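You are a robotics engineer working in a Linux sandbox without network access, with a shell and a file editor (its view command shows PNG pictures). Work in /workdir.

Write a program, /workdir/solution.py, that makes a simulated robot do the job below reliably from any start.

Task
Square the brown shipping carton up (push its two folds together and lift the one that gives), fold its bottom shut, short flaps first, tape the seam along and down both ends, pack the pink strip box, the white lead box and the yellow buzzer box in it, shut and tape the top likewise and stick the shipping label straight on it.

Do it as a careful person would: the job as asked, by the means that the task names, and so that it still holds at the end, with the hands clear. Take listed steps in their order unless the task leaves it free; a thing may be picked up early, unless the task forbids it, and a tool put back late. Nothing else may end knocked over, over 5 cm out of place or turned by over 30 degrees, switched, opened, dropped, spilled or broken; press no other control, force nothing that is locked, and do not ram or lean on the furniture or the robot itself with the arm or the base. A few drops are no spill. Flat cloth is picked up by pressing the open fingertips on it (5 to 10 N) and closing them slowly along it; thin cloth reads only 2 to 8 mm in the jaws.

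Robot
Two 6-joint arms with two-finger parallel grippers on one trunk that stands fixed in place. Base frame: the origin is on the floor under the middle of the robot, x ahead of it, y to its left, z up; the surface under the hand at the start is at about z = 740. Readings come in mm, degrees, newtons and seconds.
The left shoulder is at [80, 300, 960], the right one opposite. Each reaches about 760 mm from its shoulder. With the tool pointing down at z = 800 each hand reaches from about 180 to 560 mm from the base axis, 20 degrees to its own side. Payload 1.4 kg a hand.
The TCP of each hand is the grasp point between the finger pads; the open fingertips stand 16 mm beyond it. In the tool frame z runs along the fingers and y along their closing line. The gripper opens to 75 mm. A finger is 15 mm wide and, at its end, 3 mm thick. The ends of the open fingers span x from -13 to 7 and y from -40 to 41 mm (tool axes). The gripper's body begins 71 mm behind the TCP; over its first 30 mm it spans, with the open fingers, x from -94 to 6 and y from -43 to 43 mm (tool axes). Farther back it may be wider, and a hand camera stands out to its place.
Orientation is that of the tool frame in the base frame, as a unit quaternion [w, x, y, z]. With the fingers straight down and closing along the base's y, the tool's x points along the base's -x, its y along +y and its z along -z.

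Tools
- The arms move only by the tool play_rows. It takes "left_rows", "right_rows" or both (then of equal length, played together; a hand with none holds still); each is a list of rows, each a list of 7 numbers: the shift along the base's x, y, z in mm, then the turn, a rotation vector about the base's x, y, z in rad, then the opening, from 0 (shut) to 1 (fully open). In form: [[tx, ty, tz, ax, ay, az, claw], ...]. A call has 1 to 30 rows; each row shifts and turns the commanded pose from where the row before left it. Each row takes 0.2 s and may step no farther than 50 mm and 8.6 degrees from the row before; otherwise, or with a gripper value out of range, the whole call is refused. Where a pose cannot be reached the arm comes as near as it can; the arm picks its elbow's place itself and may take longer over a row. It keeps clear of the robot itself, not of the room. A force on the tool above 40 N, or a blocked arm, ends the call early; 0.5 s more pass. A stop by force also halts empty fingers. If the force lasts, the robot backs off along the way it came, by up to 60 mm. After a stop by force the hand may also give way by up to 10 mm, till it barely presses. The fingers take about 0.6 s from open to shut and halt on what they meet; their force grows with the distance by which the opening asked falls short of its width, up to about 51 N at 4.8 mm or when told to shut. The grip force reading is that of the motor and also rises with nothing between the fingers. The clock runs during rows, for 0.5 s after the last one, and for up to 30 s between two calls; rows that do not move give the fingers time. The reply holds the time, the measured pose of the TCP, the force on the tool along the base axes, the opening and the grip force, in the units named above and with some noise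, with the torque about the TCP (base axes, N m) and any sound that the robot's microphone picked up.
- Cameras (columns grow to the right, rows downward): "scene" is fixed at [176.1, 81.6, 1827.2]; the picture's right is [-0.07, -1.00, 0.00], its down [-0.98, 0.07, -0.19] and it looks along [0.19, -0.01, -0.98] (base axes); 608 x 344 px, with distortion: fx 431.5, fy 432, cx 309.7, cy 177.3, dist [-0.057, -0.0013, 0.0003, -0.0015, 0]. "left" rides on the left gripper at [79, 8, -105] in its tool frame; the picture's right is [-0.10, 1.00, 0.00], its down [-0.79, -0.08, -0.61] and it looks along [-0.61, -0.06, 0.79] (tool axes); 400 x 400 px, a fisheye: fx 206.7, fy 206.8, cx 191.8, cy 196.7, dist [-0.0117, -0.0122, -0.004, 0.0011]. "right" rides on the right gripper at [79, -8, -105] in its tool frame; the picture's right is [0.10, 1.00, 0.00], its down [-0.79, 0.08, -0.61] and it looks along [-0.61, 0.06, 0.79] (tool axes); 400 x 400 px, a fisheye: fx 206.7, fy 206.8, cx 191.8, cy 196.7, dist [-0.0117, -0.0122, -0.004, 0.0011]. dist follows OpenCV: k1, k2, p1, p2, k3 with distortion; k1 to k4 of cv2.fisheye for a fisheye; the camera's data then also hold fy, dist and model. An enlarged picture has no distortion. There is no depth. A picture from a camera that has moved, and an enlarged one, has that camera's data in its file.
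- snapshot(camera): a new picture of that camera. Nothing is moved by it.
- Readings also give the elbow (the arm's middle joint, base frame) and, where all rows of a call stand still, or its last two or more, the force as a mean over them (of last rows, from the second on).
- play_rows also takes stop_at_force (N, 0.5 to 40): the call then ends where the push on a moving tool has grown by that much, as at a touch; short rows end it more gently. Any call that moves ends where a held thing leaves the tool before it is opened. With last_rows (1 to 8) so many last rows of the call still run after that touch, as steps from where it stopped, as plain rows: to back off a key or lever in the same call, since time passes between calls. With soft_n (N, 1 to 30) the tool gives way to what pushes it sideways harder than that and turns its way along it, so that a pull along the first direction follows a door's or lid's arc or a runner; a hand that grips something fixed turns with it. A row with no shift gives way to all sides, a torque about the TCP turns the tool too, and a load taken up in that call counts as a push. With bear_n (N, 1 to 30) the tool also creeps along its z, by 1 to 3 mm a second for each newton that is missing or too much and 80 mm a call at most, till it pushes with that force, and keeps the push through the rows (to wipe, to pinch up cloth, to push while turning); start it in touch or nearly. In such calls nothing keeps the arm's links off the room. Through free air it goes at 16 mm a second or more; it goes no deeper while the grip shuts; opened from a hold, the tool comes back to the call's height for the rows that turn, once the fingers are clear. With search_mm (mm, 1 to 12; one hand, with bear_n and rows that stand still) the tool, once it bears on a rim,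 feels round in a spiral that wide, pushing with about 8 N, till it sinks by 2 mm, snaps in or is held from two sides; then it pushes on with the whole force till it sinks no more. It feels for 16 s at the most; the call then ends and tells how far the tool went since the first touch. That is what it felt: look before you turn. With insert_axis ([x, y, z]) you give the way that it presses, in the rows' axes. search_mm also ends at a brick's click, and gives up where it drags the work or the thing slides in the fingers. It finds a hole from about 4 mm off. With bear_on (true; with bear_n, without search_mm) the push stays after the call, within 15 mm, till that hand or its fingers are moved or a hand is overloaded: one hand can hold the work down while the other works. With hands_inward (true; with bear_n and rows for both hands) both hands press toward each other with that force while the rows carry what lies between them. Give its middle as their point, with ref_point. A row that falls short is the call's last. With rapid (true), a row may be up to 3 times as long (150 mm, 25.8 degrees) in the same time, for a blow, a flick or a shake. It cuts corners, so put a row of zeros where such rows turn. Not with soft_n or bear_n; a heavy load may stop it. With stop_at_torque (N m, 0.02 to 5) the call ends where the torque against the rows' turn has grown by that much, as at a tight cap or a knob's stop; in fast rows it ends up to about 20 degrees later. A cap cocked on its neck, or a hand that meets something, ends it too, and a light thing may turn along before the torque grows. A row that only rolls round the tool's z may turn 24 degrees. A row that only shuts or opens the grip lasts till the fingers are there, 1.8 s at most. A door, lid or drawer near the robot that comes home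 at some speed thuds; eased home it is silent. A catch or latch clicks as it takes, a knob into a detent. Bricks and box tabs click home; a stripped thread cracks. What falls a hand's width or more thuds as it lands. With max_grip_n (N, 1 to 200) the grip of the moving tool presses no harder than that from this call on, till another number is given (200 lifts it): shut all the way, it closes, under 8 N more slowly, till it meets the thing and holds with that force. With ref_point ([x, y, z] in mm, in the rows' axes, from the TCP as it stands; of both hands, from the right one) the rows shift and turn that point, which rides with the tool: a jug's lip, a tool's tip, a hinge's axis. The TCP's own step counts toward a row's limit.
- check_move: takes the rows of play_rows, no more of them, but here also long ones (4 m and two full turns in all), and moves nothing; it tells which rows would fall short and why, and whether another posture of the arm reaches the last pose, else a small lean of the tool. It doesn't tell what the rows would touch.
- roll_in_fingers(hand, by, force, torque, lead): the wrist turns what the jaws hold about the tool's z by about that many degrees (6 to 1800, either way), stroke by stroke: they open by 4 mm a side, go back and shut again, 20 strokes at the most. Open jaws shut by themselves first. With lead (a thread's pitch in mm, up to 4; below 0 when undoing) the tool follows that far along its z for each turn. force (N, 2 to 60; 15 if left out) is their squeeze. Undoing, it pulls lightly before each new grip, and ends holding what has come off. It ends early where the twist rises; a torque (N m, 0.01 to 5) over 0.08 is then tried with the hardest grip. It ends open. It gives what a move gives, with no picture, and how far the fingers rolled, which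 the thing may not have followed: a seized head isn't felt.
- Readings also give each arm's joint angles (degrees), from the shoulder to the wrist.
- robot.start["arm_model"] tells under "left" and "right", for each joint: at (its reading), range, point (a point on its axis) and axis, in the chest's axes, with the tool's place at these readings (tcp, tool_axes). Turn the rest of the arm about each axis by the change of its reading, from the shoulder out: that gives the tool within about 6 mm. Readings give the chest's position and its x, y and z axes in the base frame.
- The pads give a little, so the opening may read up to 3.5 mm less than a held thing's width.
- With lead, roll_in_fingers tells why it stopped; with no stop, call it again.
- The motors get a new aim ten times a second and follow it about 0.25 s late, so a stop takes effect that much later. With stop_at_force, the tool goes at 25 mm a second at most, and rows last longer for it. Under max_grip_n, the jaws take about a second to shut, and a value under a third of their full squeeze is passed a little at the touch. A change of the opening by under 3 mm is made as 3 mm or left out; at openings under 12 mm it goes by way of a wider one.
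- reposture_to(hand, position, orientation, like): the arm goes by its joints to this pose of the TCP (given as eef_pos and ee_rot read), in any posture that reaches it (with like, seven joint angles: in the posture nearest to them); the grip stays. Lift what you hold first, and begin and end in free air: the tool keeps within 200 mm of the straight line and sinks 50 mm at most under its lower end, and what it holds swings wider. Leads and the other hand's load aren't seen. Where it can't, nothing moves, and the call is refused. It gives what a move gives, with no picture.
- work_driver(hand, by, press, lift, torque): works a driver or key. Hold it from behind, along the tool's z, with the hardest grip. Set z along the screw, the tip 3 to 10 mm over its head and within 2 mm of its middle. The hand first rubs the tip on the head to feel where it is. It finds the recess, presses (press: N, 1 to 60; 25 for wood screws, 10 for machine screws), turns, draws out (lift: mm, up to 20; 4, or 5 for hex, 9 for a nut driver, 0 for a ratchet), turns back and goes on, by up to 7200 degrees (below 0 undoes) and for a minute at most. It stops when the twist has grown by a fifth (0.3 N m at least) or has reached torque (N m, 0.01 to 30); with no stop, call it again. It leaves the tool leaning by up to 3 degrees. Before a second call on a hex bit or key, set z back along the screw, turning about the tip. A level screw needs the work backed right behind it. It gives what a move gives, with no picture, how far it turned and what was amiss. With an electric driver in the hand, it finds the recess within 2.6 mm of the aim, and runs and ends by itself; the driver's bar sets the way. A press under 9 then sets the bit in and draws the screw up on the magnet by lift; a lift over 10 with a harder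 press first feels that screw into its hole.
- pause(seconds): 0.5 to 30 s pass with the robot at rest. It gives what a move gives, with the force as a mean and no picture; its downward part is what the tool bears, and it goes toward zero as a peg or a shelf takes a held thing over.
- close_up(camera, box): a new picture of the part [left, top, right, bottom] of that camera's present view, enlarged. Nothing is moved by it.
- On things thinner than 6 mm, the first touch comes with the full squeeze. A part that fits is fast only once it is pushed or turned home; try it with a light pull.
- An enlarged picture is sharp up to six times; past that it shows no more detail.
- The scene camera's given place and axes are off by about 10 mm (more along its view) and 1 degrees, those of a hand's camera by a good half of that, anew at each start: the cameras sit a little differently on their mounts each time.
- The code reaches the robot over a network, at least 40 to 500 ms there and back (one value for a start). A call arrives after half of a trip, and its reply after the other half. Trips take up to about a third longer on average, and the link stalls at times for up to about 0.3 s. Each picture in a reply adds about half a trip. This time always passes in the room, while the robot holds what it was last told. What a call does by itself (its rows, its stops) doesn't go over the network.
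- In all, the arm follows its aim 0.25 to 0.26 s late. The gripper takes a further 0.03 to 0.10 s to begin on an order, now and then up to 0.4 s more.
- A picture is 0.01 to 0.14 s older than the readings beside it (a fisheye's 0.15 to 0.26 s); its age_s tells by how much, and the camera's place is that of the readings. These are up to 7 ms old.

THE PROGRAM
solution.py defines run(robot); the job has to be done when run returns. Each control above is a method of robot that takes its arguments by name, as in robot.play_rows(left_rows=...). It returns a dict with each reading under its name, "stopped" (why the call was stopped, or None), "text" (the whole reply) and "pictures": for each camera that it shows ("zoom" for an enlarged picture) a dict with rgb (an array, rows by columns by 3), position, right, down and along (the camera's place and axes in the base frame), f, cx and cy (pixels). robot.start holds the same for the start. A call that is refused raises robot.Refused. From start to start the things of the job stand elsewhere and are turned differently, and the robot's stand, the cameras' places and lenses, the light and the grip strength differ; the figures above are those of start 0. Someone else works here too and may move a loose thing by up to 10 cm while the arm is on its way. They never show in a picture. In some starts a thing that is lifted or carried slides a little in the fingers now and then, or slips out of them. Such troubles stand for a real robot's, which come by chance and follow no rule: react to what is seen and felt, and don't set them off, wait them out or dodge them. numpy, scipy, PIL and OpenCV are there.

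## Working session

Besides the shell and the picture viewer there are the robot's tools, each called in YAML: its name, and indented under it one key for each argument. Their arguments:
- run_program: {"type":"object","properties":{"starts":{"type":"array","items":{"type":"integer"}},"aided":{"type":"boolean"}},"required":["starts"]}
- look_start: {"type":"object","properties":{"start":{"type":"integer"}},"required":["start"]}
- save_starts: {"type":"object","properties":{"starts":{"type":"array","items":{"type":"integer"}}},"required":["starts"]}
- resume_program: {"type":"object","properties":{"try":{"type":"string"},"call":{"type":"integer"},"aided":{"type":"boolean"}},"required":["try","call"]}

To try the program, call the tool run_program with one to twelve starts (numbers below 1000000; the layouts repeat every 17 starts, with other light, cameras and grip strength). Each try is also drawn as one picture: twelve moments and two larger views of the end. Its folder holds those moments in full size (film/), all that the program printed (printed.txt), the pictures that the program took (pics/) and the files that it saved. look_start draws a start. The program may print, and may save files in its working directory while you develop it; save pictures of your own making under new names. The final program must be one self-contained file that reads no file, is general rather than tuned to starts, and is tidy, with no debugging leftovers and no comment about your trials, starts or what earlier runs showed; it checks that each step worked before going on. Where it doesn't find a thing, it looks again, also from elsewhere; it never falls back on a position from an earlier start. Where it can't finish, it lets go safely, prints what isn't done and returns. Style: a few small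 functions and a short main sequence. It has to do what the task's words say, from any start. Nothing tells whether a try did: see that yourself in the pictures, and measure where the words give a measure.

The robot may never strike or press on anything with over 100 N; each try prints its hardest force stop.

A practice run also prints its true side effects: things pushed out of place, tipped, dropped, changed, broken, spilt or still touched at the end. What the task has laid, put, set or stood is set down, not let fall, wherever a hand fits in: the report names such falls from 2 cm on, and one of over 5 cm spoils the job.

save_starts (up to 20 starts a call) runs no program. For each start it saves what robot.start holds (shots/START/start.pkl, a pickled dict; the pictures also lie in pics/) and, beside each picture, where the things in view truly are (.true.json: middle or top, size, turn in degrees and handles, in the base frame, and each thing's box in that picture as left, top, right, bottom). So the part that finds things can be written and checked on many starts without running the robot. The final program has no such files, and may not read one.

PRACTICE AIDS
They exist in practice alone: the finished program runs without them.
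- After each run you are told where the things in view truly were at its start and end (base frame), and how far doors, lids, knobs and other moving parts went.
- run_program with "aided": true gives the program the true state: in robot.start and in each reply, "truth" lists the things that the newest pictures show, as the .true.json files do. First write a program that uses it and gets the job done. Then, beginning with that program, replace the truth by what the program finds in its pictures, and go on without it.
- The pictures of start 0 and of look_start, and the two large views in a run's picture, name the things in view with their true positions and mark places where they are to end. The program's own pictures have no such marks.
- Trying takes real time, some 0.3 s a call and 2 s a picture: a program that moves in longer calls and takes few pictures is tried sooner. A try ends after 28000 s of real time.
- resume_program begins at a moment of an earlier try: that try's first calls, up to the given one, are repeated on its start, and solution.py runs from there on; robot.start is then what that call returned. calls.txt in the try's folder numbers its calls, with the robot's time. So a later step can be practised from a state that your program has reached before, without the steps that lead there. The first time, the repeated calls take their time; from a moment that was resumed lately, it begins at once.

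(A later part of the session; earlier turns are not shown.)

```bash
cd /workdir; cat fin/kin.py fin/cam.py fin/plan.py
```

```text
import copy
import itertools
import re
from functools import partial
import numpy as np
import cv2
from scipy.optimize import minimize
from scipy.sparse import coo_matrix
from scipy.sparse.csgraph import connected_components
from scipy.spatial.distance import cdist
from scipy.spatial.transform import Rotation

X, Y, Z = np.eye(3)
SIDE = {'left': 1, 'right': -1}
DOWN = np.diag([-1.0, 1.0, -1.0])
JOINT_LOW = np.array([-140, -88, 16, -88, -88, -118.0])
JOINT_HIGH = np.array([140, 118, 175, 88, 88, 118.0])
WRIST_IN_TOOL = np.array([-44.0, 0.0, -166.3])
UPPER_ARM, FOREARM, FOREARM_BEND, WRIST_LINK = 264.0, 252.25, np.radians(13.77), 74.0


def vec(*values):
    return np.array(values, float)


def unit(v):
    return np.asarray(v, float) / np.linalg.norm(v)


def units(rows):
    return rows / np.maximum(np.linalg.norm(rows, axis=-1, keepdims=True), 1e-9)


def turn(axis, degrees):
    """Rotation matrix about an axis."""
    return cv2.Rodrigues(unit(axis) * np.radians(degrees))[0]


def rotvec(R):
    return Rotation.from_matrix(R).as_rotvec()


def pose(p=(0, 0, 0), R=np.eye(3)):
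    T = np.eye(4)
    T[:3, :3], T[:3, 3] = R, p
    return T


def nudge(x):
    """Pose from a shift in mm and a rotation vector in degrees."""
    return pose(x[:3], cv2.Rodrigues(np.radians(x[3:6]))[0])


def inv(T):
    return pose(-T[:3, :3].T @ T[:3, 3], T[:3, :3].T)


def apply(T, points):
    return np.asarray(points, float) @ T[:3, :3].T + T[:3, 3]


def shifted(T, by):
    return pose(T[:3, 3] + by, T[:3, :3])


def about(point, axis, degrees):
    """Motion that turns about a line through a point."""
    R = turn(axis, degrees)
    return pose(point - R @ point, R)


def axes(z, x=None, y=None):
    """Tool orientation from the finger direction z and roughly one more axis."""
    z = unit(z)
    y = unit(np.cross(z, x)) if y is None else unit(y - z * np.dot(y, z))
    return np.column_stack([np.cross(y, z), y, z])


def blend(A, B, s):
    R = cv2.Rodrigues(s * rotvec(B[:3, :3] @ A[:3, :3].T))[0] @ A[:3, :3]
    return pose(A[:3, 3] + s * (B[:3, 3] - A[:3, 3]), R)


def gap(A, B):
    """Distance in mm and angle in degrees between two poses."""
    return np.linalg.norm(A[:3, 3] - B[:3, 3]), np.degrees(np.linalg.norm(rotvec(B[:3, :3] @ A[:3, :3].T)))


def arm_base(hand):
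    return vec(60, 300 * SIDE[hand], 960)


def chain(hand, q):
    """Tool pose, joint points and joint axes for the joint angles q (degrees)."""
    slew = turn(Z, q[0])
    out, across = slew @ X, slew @ Y
    lean = np.radians([q[1], q[1] + q[2], q[1] + q[2] + q[3]]) - [0, FOREARM_BEND, 0]
    points = [arm_base(hand), arm_base(hand) + 20 * out]
    for length, a in zip((UPPER_ARM, FOREARM, WRIST_LINK), lean):
        points.append(points[-1] + length * (np.sin(a) * out + np.cos(a) * Z))
    pitched = slew @ turn(Y, q[1] + q[2] + q[3] - 180)
    R = pitched @ turn(X, q[4]) @ DOWN @ turn(Z, q[5])
    T = pose(points[-1] - R @ WRIST_IN_TOOL, R)
    return T, np.array(points + points[-1:]), np.array([Z, across, across, across, pitched @ X, R[:, 2]])


def joints_for(hand, T):
    """Joint angles (degrees) of a tool pose, and how many degrees they keep from their ends."""
    R = T[:3, :3]
    wrist = apply(T, WRIST_IN_TOOL) - arm_base(hand)
    slew = np.arctan2(wrist[1], wrist[0])
    out, across = vec(np.cos(slew), np.sin(slew), 0), vec(-np.sin(slew), np.cos(slew), 0)
    swing = np.arcsin(np.clip(R[:, 2] @ across, -1, 1))
    pitch = np.arctan2(R[:, 2] @ out, R[2, 2]) % (2 * np.pi)
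    r, z = wrist @ out - 20 - WRIST_LINK * np.sin(pitch), wrist[2] - WRIST_LINK * np.cos(pitch)
    c = (r * r + z * z - UPPER_ARM ** 2 - FOREARM ** 2) / (2 * UPPER_ARM * FOREARM)
    bend = np.arccos(np.clip(c, -1, 1))
    shoulder = np.arctan2(r, z) - np.arctan2(FOREARM * np.sin(bend), UPPER_ARM + FOREARM * np.cos(bend))
    elbow = bend + FOREARM_BEND
    hinge = -np.cos(pitch) * out + np.sin(pitch) * Z
    roll = np.arctan2(hinge @ R[:, 1], -hinge @ R[:, 0])
    q = np.degrees([slew, shoulder, elbow, pitch - shoulder - elbow, swing, roll])
    return q, min((q - JOINT_LOW).min(), (JOINT_HIGH - q).min()) - 100 * max(0.0, c - 1)


def read_pose(reply, hand):
    w, x, y, z = reply[hand + '_ee_rot']
    return pose(reply[hand + '_eef_pos'], Rotation.from_quat([x, y, z, w]).as_matrix())


def read_joints(reply, hand):
    a, s = reply[hand + '_joint angles'], SIDE[hand]
    return vec(-s * a[0], a[1], a[3], a[4], s * (a[5] - 90), -s * a[6])
from kin import *


class View:
    """A picture with its lens and its pose T (camera to base frame)."""

    def __init__(self, picture):
        self.rgb = np.ascontiguousarray(picture['rgb'])
        u, _, vt = np.linalg.svd(np.column_stack([picture[k] for k in ('right', 'down', 'along')]))
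        self.T = pose(picture['position'], u @ vt)
        self.f = vec(picture['f'], picture.get('fy', picture['f']))
        self.c = vec(picture['cx'], picture['cy'])
        self.model, self.dist = picture.get('model'), np.asarray(picture.get('dist', []), float)

    def project(self, points, T=None):
        """Pixels of points in the base frame; nan where the lens cannot see them."""
        p = apply(inv(self.T if T is None else T), points)
        side = np.maximum(np.hypot(p[..., 0], p[..., 1]), 1e-9)
        angle, k = np.arctan2(side, p[..., 2]), self.dist
        if self.model == 'fisheye':
            a = angle ** 2
            r = angle * (1 + a * (k[0] + a * (k[1] + a * (k[2] + a * k[3]))))
            xy = p[..., :2] * np.where(angle < 1.25, r / side, np.nan)[..., None]
        else:
            xy = p[..., :2] / np.where(angle < 1.05, p[..., 2], np.nan)[..., None]
            if len(k):
                x, y = xy[..., 0], xy[..., 1]
                a = x * x + y * y
                g = 1 + a * (k[0] + a * (k[1] + a * k[4]))
                xy = np.stack([x * g + 2 * k[2] * x * y + k[3] * (a + 2 * x * x),
                               y * g + 2 * k[3] * x * y + k[2] * (a + 2 * y * y)], -1)
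        return xy * self.f + self.c

    def rays(self, pixels):
        """Unit directions in the base frame through these pixels."""
        px = np.asarray(pixels, float).reshape(-1, 1, 2)
        K = np.array([[self.f[0], 0, self.c[0]], [0, self.f[1], self.c[1]], [0, 0, 1]])
        undo = cv2.fisheye.undistortPoints if self.model == 'fisheye' else cv2.undistortPoints
        xy = undo(px, K, self.dist if len(self.dist) else np.zeros(5)).reshape(-1, 2)
        d = np.column_stack([xy, np.ones(len(xy))]) @ self.T[:3, :3].T
        return d / np.linalg.norm(d, axis=1, keepdims=True)

    def on_level(self, pixels, z):
        """Where the rays through these pixels meet the height z."""
        d = self.rays(pixels)
        return self.T[:3, 3] + d * ((z - self.T[2, 3]) / d[:, 2])[:, None]
from kin import *

TABLE = 740.0
FIXED = [(pose((0, 0, TABLE - 200)), (2000, 2000, 200)), (pose((0, 0, 672)), (160, 430, 200)),
         (pose((60, 300, 900)), (62, 62, 85)), (pose((60, -300, 900)), (62, 62, 85)), (pose((-70, 0, 1300)), (40, 40, 500))]


def balls(hand, q, width, held=()):
    """Spheres (x, y, z, radius) that cover the hand, the forearm and what the hand holds."""
    T, points, _ = chain(hand, q)
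    finger = [(-3, 2, 9, 8), (-7, 6, -12, 13), (-10, 12, -38, 17), (-38, 10, -45, 15), (-10, 24, -72, 20), (-72, 16, -72, 20)]
    own = [(x, s * (y + width / 2), z, r) for x, y, z, r in finger for s in (1, -1)]
    own += [(-20, 0, -98, 36), (-66, 0, -98, 34), (79, 8 * SIDE[hand], -105, 22), (38, 0, -118, 14), (-44, 0, -135, 36)]
    own = np.array(own + list(held), float)
    own[:, :3] = apply(T, own[:, :3])
    arm = [np.r_[points[4], 40]] + [np.r_[points[3] + s * (points[2] - points[3]), 40] for s in (0, 0.25, 0.5, 0.75, 1)]
    return np.vstack([own, arm])


def clearance(spheres, blocks, others=None):
    """Least distance of spheres from blocks (pose, half sizes) and from other spheres."""
    least = np.inf
    for T, half in blocks:
        d = np.abs((spheres[:, :3] - T[:3, 3]) @ T[:3, :3]) - half
        least = min(least, (np.linalg.norm(d.clip(0), axis=1) + d.max(1).clip(None, 0) - spheres[:, 3]).min())
    if others is not None:
        apart = np.linalg.norm(spheres[:, None, :3] - others[:, :3], axis=2) - spheres[:, 3:] - others[:, 3]
        least = min(least, apart.min() - 10)
    return least


def plan_path(start, goal, shape, room, want=22.0):
    """Joint angles from start to goal that keep shape(q) clear by room(spheres), with as few bends as needed."""
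    ends = [(shape(q), room(shape(q))) for q in (start, goal)]

    def steps(a, b):
        return np.linspace(a, b, int(np.abs(b - a).max() / 3) + 2)[1:]

    def slack(way, floor):
        least = 0.0
        for q in way[np.argsort(np.arange(len(way)) * 0.618 % 1)]:
            s = shape(q)
            need = min([want] + [free - 2 + 0.12 * np.abs(s - end).max() for end, free in ends])
            least = min(least, room(s) - need)
            if least <= floor:
                break
        return least
    random = np.random.default_rng(0)
    high = vec((start[0] + goal[0]) / 2, -5, 80, 50, 0, (start[5] + goal[5]) / 2)
    best, score = None, -np.inf
    for k in range(500):
        shares = [(), (0.5,), (0.15, 0.85)][min(k, 1 + k % 2)]
        lift, wide = random.uniform(0, min(1, 0.15 + k / 60)), min(35, 4 + k / 6)
        vias = [start + s * (goal - start) for s in shares]
        vias = [np.clip(q + lift * (high - q) + random.normal(0, wide, 6) * (1, .6, .8, 1, 1, 1), JOINT_LOW + 6, JOINT_HIGH - 6) for q in vias]
        corners = [start] + vias + [goal]
        way = np.vstack([steps(a, b) for a, b in zip(corners, corners[1:])])
        free = slack(way, score)
        if free > score:
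            best, score = way, free
        if score >= 0:
            break
    return best, score
```

```bash
cd /workdir; cat fin/rig.py fin/carton.py fin/hands.py
```

```text
from kin import *
from cam import *
from plan import *

JOINT_LAG = vec(0.3, 1.0, 0.9, 0.7, 0.9, 0.6)
JOINT_GIVE = vec(0.06, 0.085, 0.06, 0.42, 0.65, 0.5)
JOINT_SPRING = np.radians(vec(80, 80, 80, 10, 10, 10))
MOST_TRIM = vec(3.5, 3.5, 3.5, 14, 14, 8)
TIP = vec(-3, 0, 16)


def weight_torques(hand, q):
    """Rough torque (N m) of the arm's own weight about each joint."""
    T, points, directions = chain(hand, q)
    masses = vec(1.3, 0.9, 0.45, 0.35, 0.55, 0.1)
    places = np.vstack([(points[1:4] + points[2:5]) / 2, apply(T, [(-44, 0, -150), (-44, 0, -90), (70, 0, -110)])])
    first = [0, 0, 1, 2, 3, 4]
    moments = np.array([masses[k:] @ (places[k:] - points[j]) for j, k in enumerate(first)])
    return 0.00981 * (moments[:, 0] * directions[:, 1] - moments[:, 1] * directions[:, 0])


class Arm:
    """One arm: its calibration, its aim, the push it keeps up and what was last commanded."""

    def __init__(self, hand, reply):
        self.hand = hand
        self.offset, self.mount = np.zeros(6), np.eye(4)
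        self.claw = min(1.0, reply[hand + '_grip_width'] / 75)
        self.point, self.weight, self.weight_at, self.held = TIP, 0.0, np.zeros(3), ()
        self.read(reply)
        self.rest_here(reply)

    def rest_here(self, reply):
        """At the start and after a stop, the commanded pose is the measured one."""
        self.sent = read_pose(reply, self.hand)
        self.push, self.lead, self.trim = np.zeros(3), np.zeros(6), np.zeros(6)
        self.aim = self.at()

    def read(self, reply):
        self.q = read_joints(reply, self.hand)
        self.width, self.force = reply[self.hand + '_grip_width'], np.array(reply[self.hand + '_wrist_force'])

    def error(self, q):
        return self.offset + JOINT_GIVE * weight_torques(self.hand, q)

    def strain(self):
        """Degrees by which the joints trail their command beyond friction."""
        trail = joints_for(self.hand, self.sent)[0] - self.q
        return trail - np.clip(trail, -JOINT_LAG, JOINT_LAG)

    def at(self):
        """Where the tool truly is."""
        return chain(self.hand, self.q + self.error(self.q) - JOINT_GIVE * JOINT_SPRING * self.strain())[0]

    def motor_joints(self, T):
        q = joints_for(self.hand, T)[0]
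        return q - self.error(q)

    def margin(self, T):
        q, free = joints_for(self.hand, T)
        q = q - self.offset
        return min((q - JOINT_LOW).min(), (JOINT_HIGH - q).min()) + min(0.0, free + 2)

    def effort(self, q, push):
        """Extra joint angles that make the tool push with this force and bear its load."""
        T, points, directions = chain(self.hand, q)
        moments = np.cross(apply(T, self.point) - points, push) + np.cross(apply(T, self.weight_at) - points, self.weight * Z)
        return (moments * directions).sum(1) / 1000 * (1 / JOINT_SPRING + JOINT_GIVE)

    def command(self, T, push):
        """The pose to command, led a little so that joint friction does not leave the tool behind."""
        q = self.motor_joints(T)
        self.lead = np.clip(self.lead + np.clip(4 * (q - self.motor_joints(self.aim)), -1.2, 1.2), -JOINT_LAG, JOINT_LAG)
        self.aim, self.push = T, push
        return self.pose_for(q + self.lead + self.trim + self.effort(q, push))

    def pose_for(self, q):
        return chain(self.hand, np.clip(q, JOINT_LOW + 0.7, JOINT_HIGH - 0.7))[0]

    def row(self, T):
        step = np.r_[T[:3, 3] - self.sent[:3, 3], rotvec(T[:3, :3] @ self.sent[:3, :3].T), self.claw]
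        self.sent = T
        return step.tolist()


class Rig:
    def __init__(self, robot):
        self.robot, self.reply = robot, robot.start
        self.arms = {hand: Arm(hand, robot.start) for hand in SIDE}
        self.blocks, self.things, self.moved, self.scene_shift = {}, {}, False, np.eye(4)
        self.scene = self.edge = self.wall = self.carton = self.gun_home = self.gun_grip = None

    def send(self, commands, **options):
        """Play commanded poses, one a row; steps that are too long for a row are split."""
        fine = {h: [self.arms[h].sent] for h in commands}
        for goals in zip(*commands.values()):
            starts = [poses[-1] for poses in fine.values()]
            parts = int(max(max(gap(a, b) / vec(48, 8.3)) for a, b in zip(starts, goals))) + 1
            for poses, a, b in zip(fine.values(), starts, goals):
                poses += [blend(a, b, (k + 1) / parts) for k in range(parts)]
        for i in range(1, len(poses), 30):
            rows = {h + '_rows': [self.arms[h].row(T) for T in fine[h][i:i + 30]] for h in fine}
            self.reply = self.robot.play_rows(**rows, **options)
            stop, self.moved = self.reply['stopped'] or '', True
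            for arm in self.arms.values():
                arm.read(self.reply)
            if 'left the tool' in stop:
                log('LOOSE', stop)  #D
                done = min(i + int(re.search(r'row (\d+)', stop)[1]), len(poses) - 1)
                rest = {h: fine[h][done:] if h in fine else [arm.sent] * (len(poses) - done) for h, arm in self.arms.items()}
                for h, arm in self.arms.items():
                    arm.sent = read_pose(self.reply, h)
                return self.send(rest, **options)
            if stop or 'out of reach' in self.reply['text']:
                log('STOP', stop or [l for l in self.reply['text'].split('\n') if 'reach' in l])  #D
                for h in SIDE if stop else fine:
                    self.arms[h].rest_here(self.reply)
                return False
        return True

    def move(self, paths, claw=None, push=None, speed=100.0, spin=25.0, rest=0, **options):
        """Both hands pass their poses together, at mm and degrees a second at most, and build up a push."""
        size = max(len(p) if isinstance(p, list) else 1 for p in paths.values())

        def spread(first, values):
            values = [first] + (values if isinstance(values, list) else [values])
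            return values + values[-1:] * (size + 1 - len(values))
        pushes = {h: spread(self.arms[h].push, (push or {}).get(h, self.arms[h].push)) for h in paths}
        paths = {h: spread(self.arms[h].aim, p) for h, p in paths.items()}
        seconds = [max(max(*(gap(paths[h][k], paths[h][k + 1]) / vec(speed, spin)),
                           np.linalg.norm(pushes[h][k + 1] - pushes[h][k]) / 20, 1e-4) for h in paths) for k in range(size)]
        clock = np.r_[0, np.cumsum(seconds)]
        marks = np.interp(np.linspace(0, clock[-1], int(np.ceil(clock[-1] / 0.2)) + 1)[1:], clock, np.arange(size + 1))
        marks = [(min(int(m), size - 1), m - min(int(m), size - 1)) for m in list(marks) + [size] * rest]
        commands = {}
        for h, p in paths.items():
            arm, f = self.arms[h], pushes[h]
            arm.claw = (claw or {}).get(h, arm.claw)
            poses = [blend(p[k], p[k + 1], s) for k, s in marks]
            worst = min(poses, key=arm.margin)
            if arm.margin(worst) < 0:
                log('UNREACHABLE', h, worst[:3, 3], joints_for(h, worst))  #D
            commands[h] = [arm.command(T, f[k] + s * (f[k + 1] - f[k])) for T, (k, s) in zip(poses, marks)]
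        return self.send(commands, **options)

    def swing(self, goals, claw=None):
        """A move through free air, straight in the joints."""
        ends = {h: (joints_for(h, self.arms[h].aim)[0], joints_for(h, T)[0]) for h, T in goals.items()}
        paths = {h: [chain(h, a + (b - a) * s)[0] for s in np.linspace(0, 1, 9)[1:]] for h, (a, b) in ends.items()}
        return self.move(paths, claw, speed=170, spin=32)

    def room(self, hand, skip=()):
        """A function that tells how far spheres of this arm keep from everything known."""
        other = self.arms['left' if hand == 'right' else 'right']
        others = balls(other.hand, joints_for(other.hand, other.aim)[0], other.width, other.held)
        blocks = FIXED + [b for name, b in self.blocks.items() if name not in skip]
        return lambda spheres: clearance(spheres, blocks, others)

    def travel(self, hand, goal, claw=None, speed=170, spin=35):
        """A planned move through free air."""
        arm = self.arms[hand]
        width = max(arm.width, 75 * (claw or 0))
        way, free = plan_path(joints_for(hand, arm.aim)[0], joints_for(hand, goal)[0], lambda q: balls(hand, q, width, arm.held), self.room(hand))
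        if free < 0:
            log('TIGHT', hand, free, goal[:3, 3])  #D
        return self.move({hand: [chain(hand, q)[0] for q in way]}, None if claw is None else {hand: claw}, speed=speed, spin=spin)

    def settle(self, *hands, within=2.0, tries=3):
        """Small corrections in free air until the tools are at their aims."""
        for _ in range(tries):
            commands = {}
            for h in hands:
                arm = self.arms[h]
                if np.linalg.norm(apply(arm.at(), arm.point) - apply(arm.aim, arm.point)) > within:
                    goal = arm.motor_joints(arm.aim)
                    held = arm.trim + arm.effort(goal, arm.push)
                    miss, pull = goal - arm.q, joints_for(h, arm.sent)[0] - held - arm.q
                    way = np.sign(miss)
                    lead = way * np.clip(way * pull, 0.7 * JOINT_LAG, 3 * JOINT_LAG)
                    arm.lead = np.where(np.abs(miss) > 0.15, lead, pull - miss)
                    commands[h] = [arm.pose_for(goal + arm.lead + held)]
            if not commands:
                break
            self.send(commands)

    def firm(self, paths, push=None, bearing=None, limit=1.0, **options):
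        """Like move, but after each pose the command is led by what the tools lag, except along a bearing direction."""
        for goals in zip(*paths.values()):
            if not self.move(dict(zip(paths, goals)), push=push, **options):
                return False
            for h in paths:
                arm, free = self.arms[h], (bearing or {}).get(h, np.zeros(3))
                off = apply(arm.at(), arm.point) - apply(arm.aim, arm.point)
                miss = arm.motor_joints(shifted(arm.aim, free * (free @ off))) - arm.q
                arm.trim = np.clip(arm.trim + 0.8 * (miss - np.clip(miss, -0.3, 0.3)), -limit * MOST_TRIM, limit * MOST_TRIM)
        return True

    def relax(self, *hands):
        for h in hands:
            self.arms[h].trim = np.zeros(6)

    def grip(self, claw, **options):
        for h, opening in claw.items():
            self.arms[h].claw = opening
        return self.send({h: [self.arms[h].sent] for h in claw}, **options)

    def look(self, camera, box=None):
        """A picture, taken at rest, with the camera's corrected pose."""
        if self.moved and camera in self.arms:
            self.reply, self.moved = self.robot.pause(seconds=0.5), False
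            for arm in self.arms.values():
                arm.read(self.reply)
        if box is None:
            reply = self.robot.snapshot(camera=camera)
        else:
            reply = self.robot.close_up(camera=camera, box=[int(b) for b in box])
        view = View(reply['pictures'][camera if box is None else 'zoom'])
        view.camera, view.given = camera, view.T
        view.arms = {h: copy.copy(arm) for h, arm in self.arms.items()}
        view.truth, view.time = reply.get('truth'), self.reply['time']  #D
        self.correct(view)
        return view

    def correct(self, view):
        if view.camera in view.arms:
            arm = view.arms[view.camera]
            view.T = arm.at() @ inv(chain(arm.hand, arm.q)[0]) @ view.given @ arm.mount
        else:
            view.T = self.scene_shift @ view.given
from things import *

FLAPS = ('near', 'far', 'left', 'right')


class Carton:
    """The carton as seen from the opening S that is being worked on: the angle of its walls, of each flap, and of the flaps at the other end."""

    def __init__(self, S, **angles):
        self.S, self.angles = S, {'walls': 90.0, 'other': 0.0, **dict.fromkeys(FLAPS, 0.0), **angles}

    def slant(self):
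        """From the middle of the opening to the middle of the far wall."""
        return turn(Z, self.angles['walls']) @ (75, 0, 0) + 2 * Y

    def changed(self, x=0, y=0, yaw=0, **angles):
        """The carton slid on the table and with other angles; the near wall stays in place as the walls turn."""
        new = Carton(self.S, **{**self.angles, **angles})
        new.S = slid(self.S, (x, y, yaw)) @ pose(new.slant() - self.slant())
        return new

    def panels(self):
        """Walls and flaps, each as its middle and two half edges."""
        across = turn(Z, self.angles['walls']) @ X
        outward = np.cross(across, Z)
        sides = [(-self.slant(), 110 * X, -Y, 0), (self.slant(), 110 * X, Y, 0), (-110 * X - 2 * outward, 73 * across, -outward, 4), (110 * X + 2 * outward, 73 * across, outward, 4)]
        panels = []
        for name, (middle, half, out, sunk) in zip(FLAPS, sides):
            panels.append((middle - 50.5 * Z, half * 1.02, (50.5 - sunk) * Z))
            for angle, end in ((self.angles[name], 1), (self.angles['other'], -1)):
                flap = 38.5 * (np.cos(np.radians(angle)) * end * Z - np.sin(np.radians(angle)) * out)
                panels.append((middle + (end * (50.5 - sunk) - 50.5) * Z + flap, half, flap))
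        panels = np.array(panels) @ self.S[:3, :3].T
        panels[:, 0] += self.S[:3, 3]
        return panels

    def corners(self):
        panels = self.panels()
        return panels[:, :1] + vec((1, 1), (1, -1), (-1, -1), (-1, 1)) @ panels[:, 1:]

    def block(self):
        points = apply(inv(self.S), self.corners().reshape(-1, 3))
        return self.S @ pose((points.max(0) + points.min(0)) / 2), np.ptp(points, axis=0) / 2 + 2

    def turned_over(self):
        """The same carton, shut at this end, as seen from its other opening."""
        return Carton(self.S @ pose((0, 0, -101), turn(X, 180)), walls=180 - self.angles['walls'], other=90.0)
from rig import *

ROLLER = vec(141.5, -50.5, 0)
SHORT_FOLD = [(150, 40, 52, 26, 15), (105, 40, 52, 26, 15), (85, 40, 50, 26, 15), (70, 38, 44, 28, 15), (60, 22, 24, 32, 8), (56, 8, -3, 38, 3), (60, 0, -27, 42, 0)]


def tool(p, z, x=None, y=None, point=TIP):
    """Tool pose with the fingertips at p and the fingers along z."""
    R = axes(z, x=x, y=y)
    return pose(np.asarray(p, float) - R @ point, R)


def slanted(azimuth, tilt):
    """The direction that leans from straight down toward an azimuth."""
    return turn(Z, azimuth) @ turn(Y, -tilt) @ -Z


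def aimed(p, azimuth, tilt, roll=0):
    fingers = slanted(azimuth, tilt)
    return tool(p, fingers, x=turn(fingers, roll) @ -Z)


def azimuth_of(v):
    return np.degrees(np.arctan2(v[1], v[0]))


def natural(hand, p, tilt):
    """The hand leaning away from its shoulder."""
    return aimed(p, azimuth_of(p - arm_base(hand)), tilt)


def seam_frame(x, y, z, swivel=0):
    """Frame of a carton's opening: x along the seam to the right, y away from the robot."""
    return pose((x, y, z), turn(Z, swivel - 90))


def end_tool(S, hand, p, slope, lean=0):
    """A hand that reaches in from its own end of the opening S, jaws across the seam; p's x counts toward that end."""
    end = -SIDE[hand]
    R = turn(X, lean) @ axes(slanted(0, -end * slope), x=vec(end, 0, -1))
    return S @ pose(vec(*p) * (end, 1, 1) - R @ TIP, R)


def fold_tools(F, angle, out=0, up=0):
    """Both hands on the two folds of the lying carton, whose walls stand at this angle; F lies under its lower wall."""
    a, right = np.radians(angle), -np.degrees(np.arctan(0.58 + angle / 300))
    return {'left': F @ tool((-114 - out, 0, up), slanted(0, 35), x=-Y),
            'right': F @ tool((110 + 150 * np.cos(a) + out, 0, 4 + 150 * np.sin(a) + up), slanted(0, right), x=-Y, point=TIP + (0, 9, 0))}


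def lip_tool(S, off, deep=22):
    """The left hand's jaws round the upper flap of a lying carton, coming from above and from the left."""
    along, across = turn(X, -28) @ -Z, turn(X, -28) @ Y
    return S @ pose((-50, 77, 77) + along * deep + across * off, axes(along * np.cos(0.66) + X * np.sin(0.66), x=-X))


def hang_tool(S):
    """The left hand that holds the standing carton by its far flap."""
    return S @ pose((-50, 77, 55), axes(slanted(0, 38), x=-X))


def wall_tool(S, angle, off=10, z=-20):
    """The left hand's far finger outside the left wall, which stands at this angle."""
    p = vec(-110, 75, z) + turn(Z, angle) @ (-100, off, 0)
    return end_tool(S, 'left', (-p[0], p[1] - 38, z), 48)


def flap_tool(S, angle=0, height=54, out=88):
    """The left hand's fingers astride the far flap, which is folded by this angle."""
    return about(apply(S, (0, 77, 0)), S[:3, 0], angle) @ end_tool(S, 'left', (out, 77, height), 69)


def bridge_tool(S, p):
    """The right hand lying over both short flaps."""
    return S @ tool(p, slanted(194, 47), x=turn(Z, 14) @ (-1, 0, 1))


def near_tool(S, angle, height):
    """The open right hand's near fingertip on the near flap, which is folded by this angle."""
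    return end_tool(S, 'right', vec(-25, -39, 0) + turn(X, -angle) @ (0, -5, height), 34)


def corner_tool(S, hand, out=0):
    """Open jaws round an upright edge of the carton: the far left one or the near right one."""
    end, swivel = -SIDE[hand], azimuth_of(S[:3, 1])
    outward = unit((end, -end, 0))
    azimuth, twist = (45 - 0.75 * swivel, 12 - 0.5 * swivel) if hand == 'left' else (20 - 0.6 * swivel, -8)
    return S @ tool(vec(end * 114, -end * 79, -26) + outward * (out - 21), slanted(azimuth_of(-outward) + azimuth, 48), y=-turn(Z, twist + 90) @ outward)


def clamp_tool(K, hand, out=0):
    """Open fingertips on an end wall of the carton whose middle is K."""
    end = -SIDE[hand]
    R = turn(X, -33) @ axes((-end * np.cos(0.244), np.sin(0.244), 0), x=Y)
    return K @ pose(vec(end * (114 + out), -25, 8) - R @ TIP, R)


def gun_at(S, along, height, lean):
    """Pose of the tape gun whose roller is at this place over the seam and which runs to the left."""
    R = turn(Y, lean) @ np.column_stack([-Z, X, -Y])
    return S @ pose((along, 0, height) - R @ ROLLER, R)


def side_tool(S, p):
    """The left hand reaching onto the carton from its far side."""
    return aimed(apply(S, p), azimuth_of(S[:3, 1]) - 150, 55, -60)


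def box_grip(size, off, tilt, deep=17):
    return tool((-off, 0, size[2] / 2 - deep), slanted(0, tilt), x=X)


def label_grip(azimuth, pitch, deep=14):
    return tool((deep - 57, 0, 0), slanted(azimuth, 90 - pitch), y=Z)


GRIP_TO_TURN = tool((-58, -17, -6), slanted(0, 25), x=-X, point=np.zeros(3))
GRIP_TO_TAPE = tool((-42, -17, -5), slanted(0, 15), x=X, point=np.zeros(3))
```

```bash
cd /workdir; cat fin/world.py fin/dev.py
```

```text
from hands import *
from cal import *
from carton import *

PARK = (12, -18, 105, 65, 0, 0)
LOOKS = [(15, 12, 163, -62, -64, -85), (-61, 25, 145, -74, 38, -85), (-25, 58, 31, 69, -22, -107), (-64, 22, 72, 76, 36, -89),
         (-36, 17, 99, 49, -1, -27), (-14, 16, 100, 39, 0, 0), (-61, 54, 58, 75, 41, -16), (-28, 43, 38, 76, 8, 88),
         (-58, 26, 69, 77, 10, 103), (-64, -2, 160, -52, 44, 72), (5, 15, 158, -73, -58, 92), (21, -15, 135, 29, -60, 107),
         (9, -1, 120, 46, 1, 17)]
UNKNOWN_ROOM = {'things': (pose((0, 0, TABLE)), (2000, 2000, 78)), 'wall': (pose((0, 990, 1000)), (2000, 500, 1000)),
                'leaflet': (pose((510, 0, TABLE), turn(Y, 30)) @ pose((200, 0, 150)), (200, 420, 170))}
BULK = {'flat': ((0, 0, 0), FLAT), 'gun': ((0, 0, 0), vec(307, 125, 58)), 'label': ((13, 0, -38), vec(142, 118, 78)),
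        **{name: ((0, 0, 0), size) for name, size in BOXES.items()}}
NONE = np.zeros(3)


class Failed(Exception):
    """A step of the job did not work."""


def check(fine, what):
    if not fine:
        raise Failed(what)


def go_to_posture(rig, hand, q=PARK):
    side = SIDE[hand]
    rig.travel(hand, chain(hand, vec(*q) * (side, 1, 1, 1, side, side))[0], 1, speed=220, spin=40)


def close_up(rig, point, radius):
    """The scene camera's enlarged picture of a place, in a list that is empty if it does not see the place."""
    middle, size = rig.scene.project(point), vec(*rig.scene.rgb.shape[1::-1])
    half = size / size[1] * radius * scale_at(rig.scene, point)
    low, high = (middle - half).clip(0, size), (middle + half).clip(0, size)
    return [rig.look('scene', np.r_[low, high])] if (high - low > half).all() else []


def glance(rig, point, radius=190):
    """Pictures of a place from all the cameras that face it."""
    views = close_up(rig, point, radius)
    for hand, arm in rig.arms.items():
        sight = apply(inv(arm.at()), point) - (79, 0, -105)
        if unit(sight) @ (-0.61, 0, 0.79) > 0.5 and np.linalg.norm(sight) < 560:
            views.append(rig.look(hand))
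    return views


def look_round(rig, hands, postures=LOOKS):
    views = []
    for hand in hands:
        for q in postures:
            go_to_posture(rig, hand, q)
            views.append(rig.look(hand))
        go_to_posture(rig, hand)
    return views


def remember(rig, name, T):
    shift, size = BULK[name]
    rig.things[name], rig.blocks[name] = T, (T @ pose(shift), size / 2)
    return T


def locate(rig, name):
    """Look at a thing again; if it is not where it was, look for it all over the table."""
    near = rig.things.get(name)
    views = [] if near is None else glance(rig, near[:3, 3], 200 if name in ('flat', 'gun') else 130)
    T = FINDERS[name](views, near) if views else None
    noted(rig, name, views, T)  #D
    if T is None:
        free = [hand for hand, arm in rig.arms.items() if arm.claw > 0.3 and not arm.held]
        T = FINDERS[name](look_round(rig, free, LOOKS[2:9]) + [rig.look('scene')], None)
    check(T is not None, 'cannot find the ' + name)
    return remember(rig, name, T)


def survey(rig):
    """Look round with all cameras, calibrate the robot by what they see, and find the room and the things."""
    rig.blocks = dict(UNKNOWN_ROOM)
    for hand in SIDE:
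        go_to_posture(rig, hand)
    rig.scene = rig.look('scene')
    views = [rig.scene]
    for place in ((740, 100, 880), (740, -100, 880), (390, 30, 745), (560, -380, 800), (450, 300, 770)):
        views += close_up(rig, vec(*place), 150)
    views += look_round(rig, SIDE)
    marks = calibrate(rig, [view for view in views if view.camera == 'scene' or np.abs(view.arms[view.camera].strain()).max() < 1.5])
    for arm in rig.arms.values():
        arm.aim = arm.at()
    rig.edge, rig.wall = find_table(views)
    rig.blocks = {'wall': (pose((0, rig.wall + 500, 1000)), (2000, 500, 1000)), 'leaflet': find_leaflet(marks)}
    found = {name: find(views, None) for name, find in FINDERS.items()}
    align(rig, views, found)  #D
    for name in sorted(found, key=lambda name: found[name] is None):
        locate(rig, name) if found[name] is None else remember(rig, name, found[name])


def note_carton(rig, carton):
    rig.carton, rig.blocks['carton'] = carton, carton.block()
    return carton.S


def see_carton(rig, *loose, expected=None, **angles):
    """Measure where the carton is, and those of its angles that may have changed."""
    guess = (rig.carton if expected is None else Carton(expected, **rig.carton.angles)).changed(**angles)
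    views = glance(rig, guess.block()[0][:3, 3])
    return note_carton(rig, fit_carton(rig, views, guess, loose))


def solid(rig, *skip):
    return FIXED + [block for name, block in rig.blocks.items() if name not in skip]


def ease(rig, hand, poses, blocks, width=30, held=()):
    """The least of the degrees that the joints keep from their ends and of the millimetres that the hand keeps from blocks."""
    least = np.inf
    for T in poses:
        least = min(least, rig.arms[hand].margin(T))
        if least > -5:
            spheres = balls(hand, joints_for(hand, T)[0], width, held)
            least = min(least, clearance(spheres, blocks[1:]) + 6, clearance(spheres[4:], blocks[:1]) + 6)
    return least


def choose(options, cost, worth, enough=10):
    """The option whose worth, counted up to what is enough, most exceeds its cost; and that worth."""
    best = (-np.inf, None, None)
    for option in sorted(options, key=cost):
        if enough - cost(option) <= best[0]:
            break
        value = min(enough, worth(option))
        best = max(best, (value - cost(option), option, value), key=lambda b: b[0])
    return best[1:]


def site(rig, usual, poses, swivels=(0,), sweep=(0, 0, 0)):
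    """The place near the usual one for a carton at which the hands best take their poses and it stands free on the table."""
    blocks = solid(rig, 'carton', 'flat', *BOXES)

    def worth(change):
        carton = Carton(slid(usual.S, change), **usual.angles)
        rim = np.vstack([a + (np.roll(a, 1, 0) - a) * s for a in carton.corners() for s in (0, 0.5)])
        room = clearance(np.c_[np.vstack([rim, rim + sweep]), np.zeros(2 * len(rim))], blocks[1:])
        return min(room - 4, rim[:, 0].mean() - rig.edge - 75, *(ease(rig, hand, own, blocks) for hand, own in poses(carton.S).items()))
    changes = itertools.product(range(-80, 41, 10), range(-60, 41, 20), swivels)
    change, value = choose(changes, lambda c: 0.05 * np.linalg.norm(vec(*c) * (1, 1, 2)), worth)
    log('site', change, 'worth %.0f' % value)  #D
    return slid(usual.S, change)


def reach(rig, poses, claw, *loose):
    """Bring the hands to their poses near the carton; they follow if it turns out to have moved."""
    for _ in range(4):
        S = rig.carton.S
        for hand, T in poses(S).items():
            rig.travel(hand, T, claw)
        rig.settle(*poses(S))
        if (gap(S, see_carton(rig, *loose)) < vec(14, 7)).all():
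            return rig.carton.S
    raise Failed('the carton does not stay in place')


def reach_thing(rig, hand, name, hover, claw):
    """Bring a hand to its pose near a thing; it follows if the thing turns out to have moved."""
    for _ in range(4):
        T = rig.things[name]
        rig.travel(hand, hover(T), claw)
        rig.settle(hand)
        seen = locate(rig, name)
        if name in BOXES and seen[:3, 0] @ T[:3, 0] < 0:
            seen = remember(rig, name, slid(seen, (0, 0, 180)))
        if (gap(T, seen) < vec(14, 10)).all():
            return seen
    raise Failed('the %s does not stay in place' % name)


def lift(rig, *hands, by=45 * Z):
    rig.relax(*hands)
    rig.move({hand: shifted(rig.arms[hand].aim, by) for hand in hands}, push=dict.fromkeys(hands, NONE))


def short_of(rig, hand):
    arm = rig.arms[hand]
    return gap(arm.at(), arm.aim)[0]
import pickle, os, time, traceback, sys
np.set_printoptions(precision=1,suppress=True,linewidth=200)
_logf=open('log.txt','w'); DEV={'n':0,'G':np.eye(4),'look':0,'step':''}
def log(*a): print(*a,file=_logf,flush=True)
def status(rig,tag='',hands=SIDE):
    for h in hands:
        a=rig.arms[h]; T=a.at()
        log('  ',tag,'t%.0f'%rig.reply['time'],h[0],'at',T[:3,3],'err',T[:3,3]-a.aim[:3,3],'%.1fdeg'%gap(T,a.aim)[1],'F',a.force,'w',a.width)
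class Counted:
    def __init__(s,robot): s.__dict__.update(_r=robot,start=robot.start,Refused=robot.Refused)
    def __getattr__(s,k):
        f=getattr(s._r,k)
        def g(**a):
            DEV['n']+=1; r=f(**a)
            for l in r['text'].split('\n'):
                if 'hear' in l and 'rip' not in l: log('     HEARD',l[:100])
            return r
        return g
def truths(views): return {t['name'].replace('brown shipping carton','c').strip():t for v in views for t in v.truth or []}
def true_things(T):
    o={k.split()[0]:pose(t['centre'],turn(Z,t['yaw'])) for k,t in T.items() if 'box' in k}
    if 'c inside' in T: t=T['c inside']; R=turn(Z,t['yaw']); o['flat']=pose(vec(*t['top'][:2],745)+44.5*R[:,1]+77*R[:,0],R)
    if 'red tape gun' in T: t=T['red tape gun']; o['gun']=pose(t['centre'],turn(Z,t['yaw']))
    if 'shipping label' in T: t=T['shipping label']; o['label']=pose(t['centre'],turn(Z,t['yaw']+90))
    return o
def yaw_of(T): return np.degrees(np.arctan2(T[1,0],T[0,0]))
def miss(k,F,T):
    p=180 if k in BOXES else 360
    return '%s %s'%(k,None) if F is None else '%s %s %.0f'%(k,F[:2,3].round(),yaw_of(F))+('' if T is None else ' err %s %.1f'%(F[:2,3]-(DEV['G']@T)[:2,3],(yaw_of(F)-yaw_of(DEV['G']@T)+p/2)%p-p/2))
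def keep(name,views,**extra):
    os.makedirs('looks',exist_ok=True); DEV['look']+=1
    V=[{**{k:x for k,x in v.__dict__.items() if k not in('colours','free')},'arms':{h:a.__dict__ for h,a in v.arms.items()}} for v in views]
    pickle.dump(dict(extra,views=V,G=DEV['G'],step=DEV['step'],n=DEV['n']),open('looks/%03d_%s.pkl'%(DEV['look'],name),'wb'))
def align(rig,views,F):
    T=true_things(truths(views)); ks=[k for k in F if F[k] is not None and k in T and gap(F[k],T[k])[0]<60]
    if len(ks)>2:
        A=np.array([F[k][:3,3] for k in ks]); B=np.array([T[k][:3,3] for k in ks]); a,b=A.mean(0),B.mean(0)
        R=turn(Z,np.degrees(np.arctan2(np.cross(B-b,A-a)[:,2].sum(),((A-a)*(B-b))[:,:2].sum()))); DEV['G']=pose((a-R@b)*(1,1,0),R)
    log('edge %.0f wall %.0f'%(rig.edge,rig.wall),'|'.join(miss(k,F[k],T.get(k)) for k in F))
def noted(rig,name,views,F):
    log('   #%d'%(DEV['look']+1),'t%.0f'%rig.reply['time'],miss(name,F,true_things(truths(views)).get(name)),[v.camera[0] for v in views]); keep(name,views,found=F,near=rig.things.get(name),thing=name)
def cparts(th):
    c,s=np.cos(np.radians(th)),np.sin(np.radians(th)); P={}
    for n,p,h in (('front',(-75*c,-75*s-2),50.5),('back',(75*c,75*s+2),50.5),('left',(-110-2*s,2*c),46.5),('right',(110+2*s,-2*c),46.5)):
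        P['c %s wall'%n if n!='front' else 'c']=('centre',vec(p[0],0,p[1]))
        P['c %s bottom flap'%n]=('pivot',vec(p[0],-h,p[1])); P['c %s top flap'%n]=('pivot',vec(p[0],h,p[1]))
    return P
def true_carton(T,guess,G):
    top=guess.angles['other']>45; last=DEV.setdefault('angles',{})
    last.update({k:t['now'] for k,t in T.items() if 'now' in t})
    th=next((T[k]['now'] if k!='c back wall' else 180-T[k]['now'] for k in ('c left wall','c right wall','c back wall') if k in T),last.get('th',2)); last['th']=th
    P=cparts(th); ks=[k for k in P if k in T]
    if len(ks)<3: return None
    A=[P[k][1] for k in ks]; B=[vec(*T[k][P[k][0]]) for k in ks]; a,b=np.mean(A,0),np.mean(B,0)
    A=[p-a for p in A]; B=[p-b for p in B]
    for k in ks:
        if 'flap' in k and k.split()[1] in('front','back'):
            A.append(X*60*(1 if k in('c back bottom flap','c front top flap') else -1)); B.append(60*vec(*T[k]['axis']))
    R=Rotation.align_vectors(np.array(B),np.array(A))[0].as_matrix(); K=G@pose(b-R@a,R)
    sx=1 if K[:3,0]@guess.S[:3,0]>0 else -1; z=Y*(1 if top else -1); y=np.cross(z,X*sx)
    S=K@pose(z*50.5,np.column_stack([X*sx,y,z])); e='top' if top else 'bottom'
    names=dict(far='back' if y[2]>0 else 'front',near='front' if y[2]>0 else 'back',right='right' if sx>0 else 'left',left='left' if sx>0 else 'right')
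    c=Carton(S,walls=180-th if top else th,other=guess.angles['other'],**{k:last.get('c %s %s flap'%(n,e),0) for k,n in names.items()})
    c.legs=[last.get('c %s %s flap'%(n,'bottom' if top else 'top'),0) for n in names.values()]; return c
def show(c): return '%s yaw %.1f tip %.0f '%(c.S[:3,3],yaw_of(c.S)+90,np.degrees(np.arccos(min(1,max(abs(c.S[2,2]),abs(c.S[2,1]))))))+' '.join('%s=%.0f'%(k[0],a) for k,a in c.angles.items() if k!='other')
def fit_carton(rig,views,guess,loose):
    T=truths(views); true=true_carton(T,guess,DEV['G']); tag='   #%d t%.0f %s'%(DEV['look']+1,rig.reply['time'],''.join(v.camera[0] for v in views))
    keep('carton',views,guess=(guess.S,guess.angles),loose=loose,true=true and (true.S,true.angles,true.legs),blocks=dict(rig.blocks))
    if REAL:
        c=track(views,guess,loose)
        log(tag,show(c),'| off' if true else '',*([c.S[:2,3]-true.S[:2,3],'%.1f'%(yaw_of(c.S)-yaw_of(true.S)),' '.join('%s%+.0f'%(k[0],a-true.angles[k]) for k,a in c.angles.items() if abs(a-true.angles[k])>4),'tip %s'%show(true).split('tip ')[1].split()[0]] if true else [])); return c
    if true is None: log(tag,'NO TRUTH'); return guess
    log(tag,show(true),'legs',np.round(true.legs),'| guess off',guess.S[:2,3]-true.S[:2,3],'%.0f'%(yaw_of(guess.S)-yaw_of(true.S)))
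    c=guess.changed(**{k:true.angles[k] for k in loose}); return c.changed(*(true.S@pose(-50*Z)-c.S@pose(-50*Z))[:2,3],yaw_of(true.S)-yaw_of(c.S))
def peek(rig,*cams):
    r=[rig.look(c) for c in cams]; return r,truths(r)
def gunlog(rig,S,tag):
    R=rig.arms['right']; s=''
    if tag in('ready','first half','down'):
        V,T=peek(rig,'right','scene'); keep('gun_held',V,grip=rig.gun_grip,S=S); g=T.get('red tape gun')
        if g: s='grip off %s'%apply(inv(R.at()@inv(rig.gun_grip)),apply(DEV['G'],g['centre']))
    log('    ',tag,'roller',apply(inv(S),apply(R.at(),R.point)),'F',S[:3,:3].T@R.force,'w',R.width,s)
def boxlog(rig):
    V,T=peek(rig,'left'); keep('packed',V,S=rig.carton.S)
    log('     boxes',*['%s %s %.0f tilt %s'%(k[:5],apply(inv(rig.carton.S)@DEV['G'],t['centre']).round(),t['yaw'],t.get('tilt')) for k,t in T.items() if 'box' in k])
def labellog(rig,tag):
    V,T=peek(rig,'right','scene'); keep('label_'+tag,V,S=rig.carton.S); t=T.get('shipping label'); R=rig.arms['right']
    log('     label',tag,t and (apply(inv(rig.carton.S)@DEV['G'],t['centre']).round(),'yaw',t['yaw']+yaw_of(DEV['G'])-yaw_of(rig.carton.S),'tilt',t.get('tilt')),'w',R.width)
def pack_state(rig):
    d={k:v for k,v in rig.__dict__.items() if k not in('robot','arms','scene','carton','reply')}
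    return dict(rig=d,arms={h:a.__dict__ for h,a in rig.arms.items()},scene=rig.scene and {k:v for k,v in rig.scene.__dict__.items() if k not in('arms','colours','free')},carton=rig.carton and (rig.carton.S,rig.carton.angles),dev=dict(DEV))
def run(robot):
    rig=Rig(Counted(robot)); first=0
    if RESUME:
        s=pickle.load(open('/workdir/runs/%s/ck%02d.pkl'%RESUME,'rb')); first=RESUME[1]; rig.__dict__.update(s['rig']); DEV.update(s['dev'])
        for h in SIDE: rig.arms[h].__dict__.update(s['arms'][h])
        rig.scene=View.__new__(View); rig.scene.__dict__.update(s['scene']); rig.carton=s['carton'] and Carton(s['carton'][0],**s['carton'][1])
    try:
        for k,step in enumerate(STEPS):
            if first<=k<=LAST:
                DEV['step']='%02d_%s'%(k,step.__name__); log('== %d %s call %d t%.0f'%(k,step.__name__,DEV['n'],rig.reply['time'])); pickle.dump(pack_state(rig),open('ck%02d.pkl'%k,'wb')); step(rig)
        log('DONE t%.0f'%rig.reply['time']); pickle.dump(pack_state(rig),open('ck%02d.pkl'%(min(LAST,len(STEPS))+1),'wb')); log('call',DEV['n'])
    except Failed as e: log('FAILED',e,'call',DEV['n'])
    except Exception: log('CRASH',traceback.format_exc()[-900:])
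```

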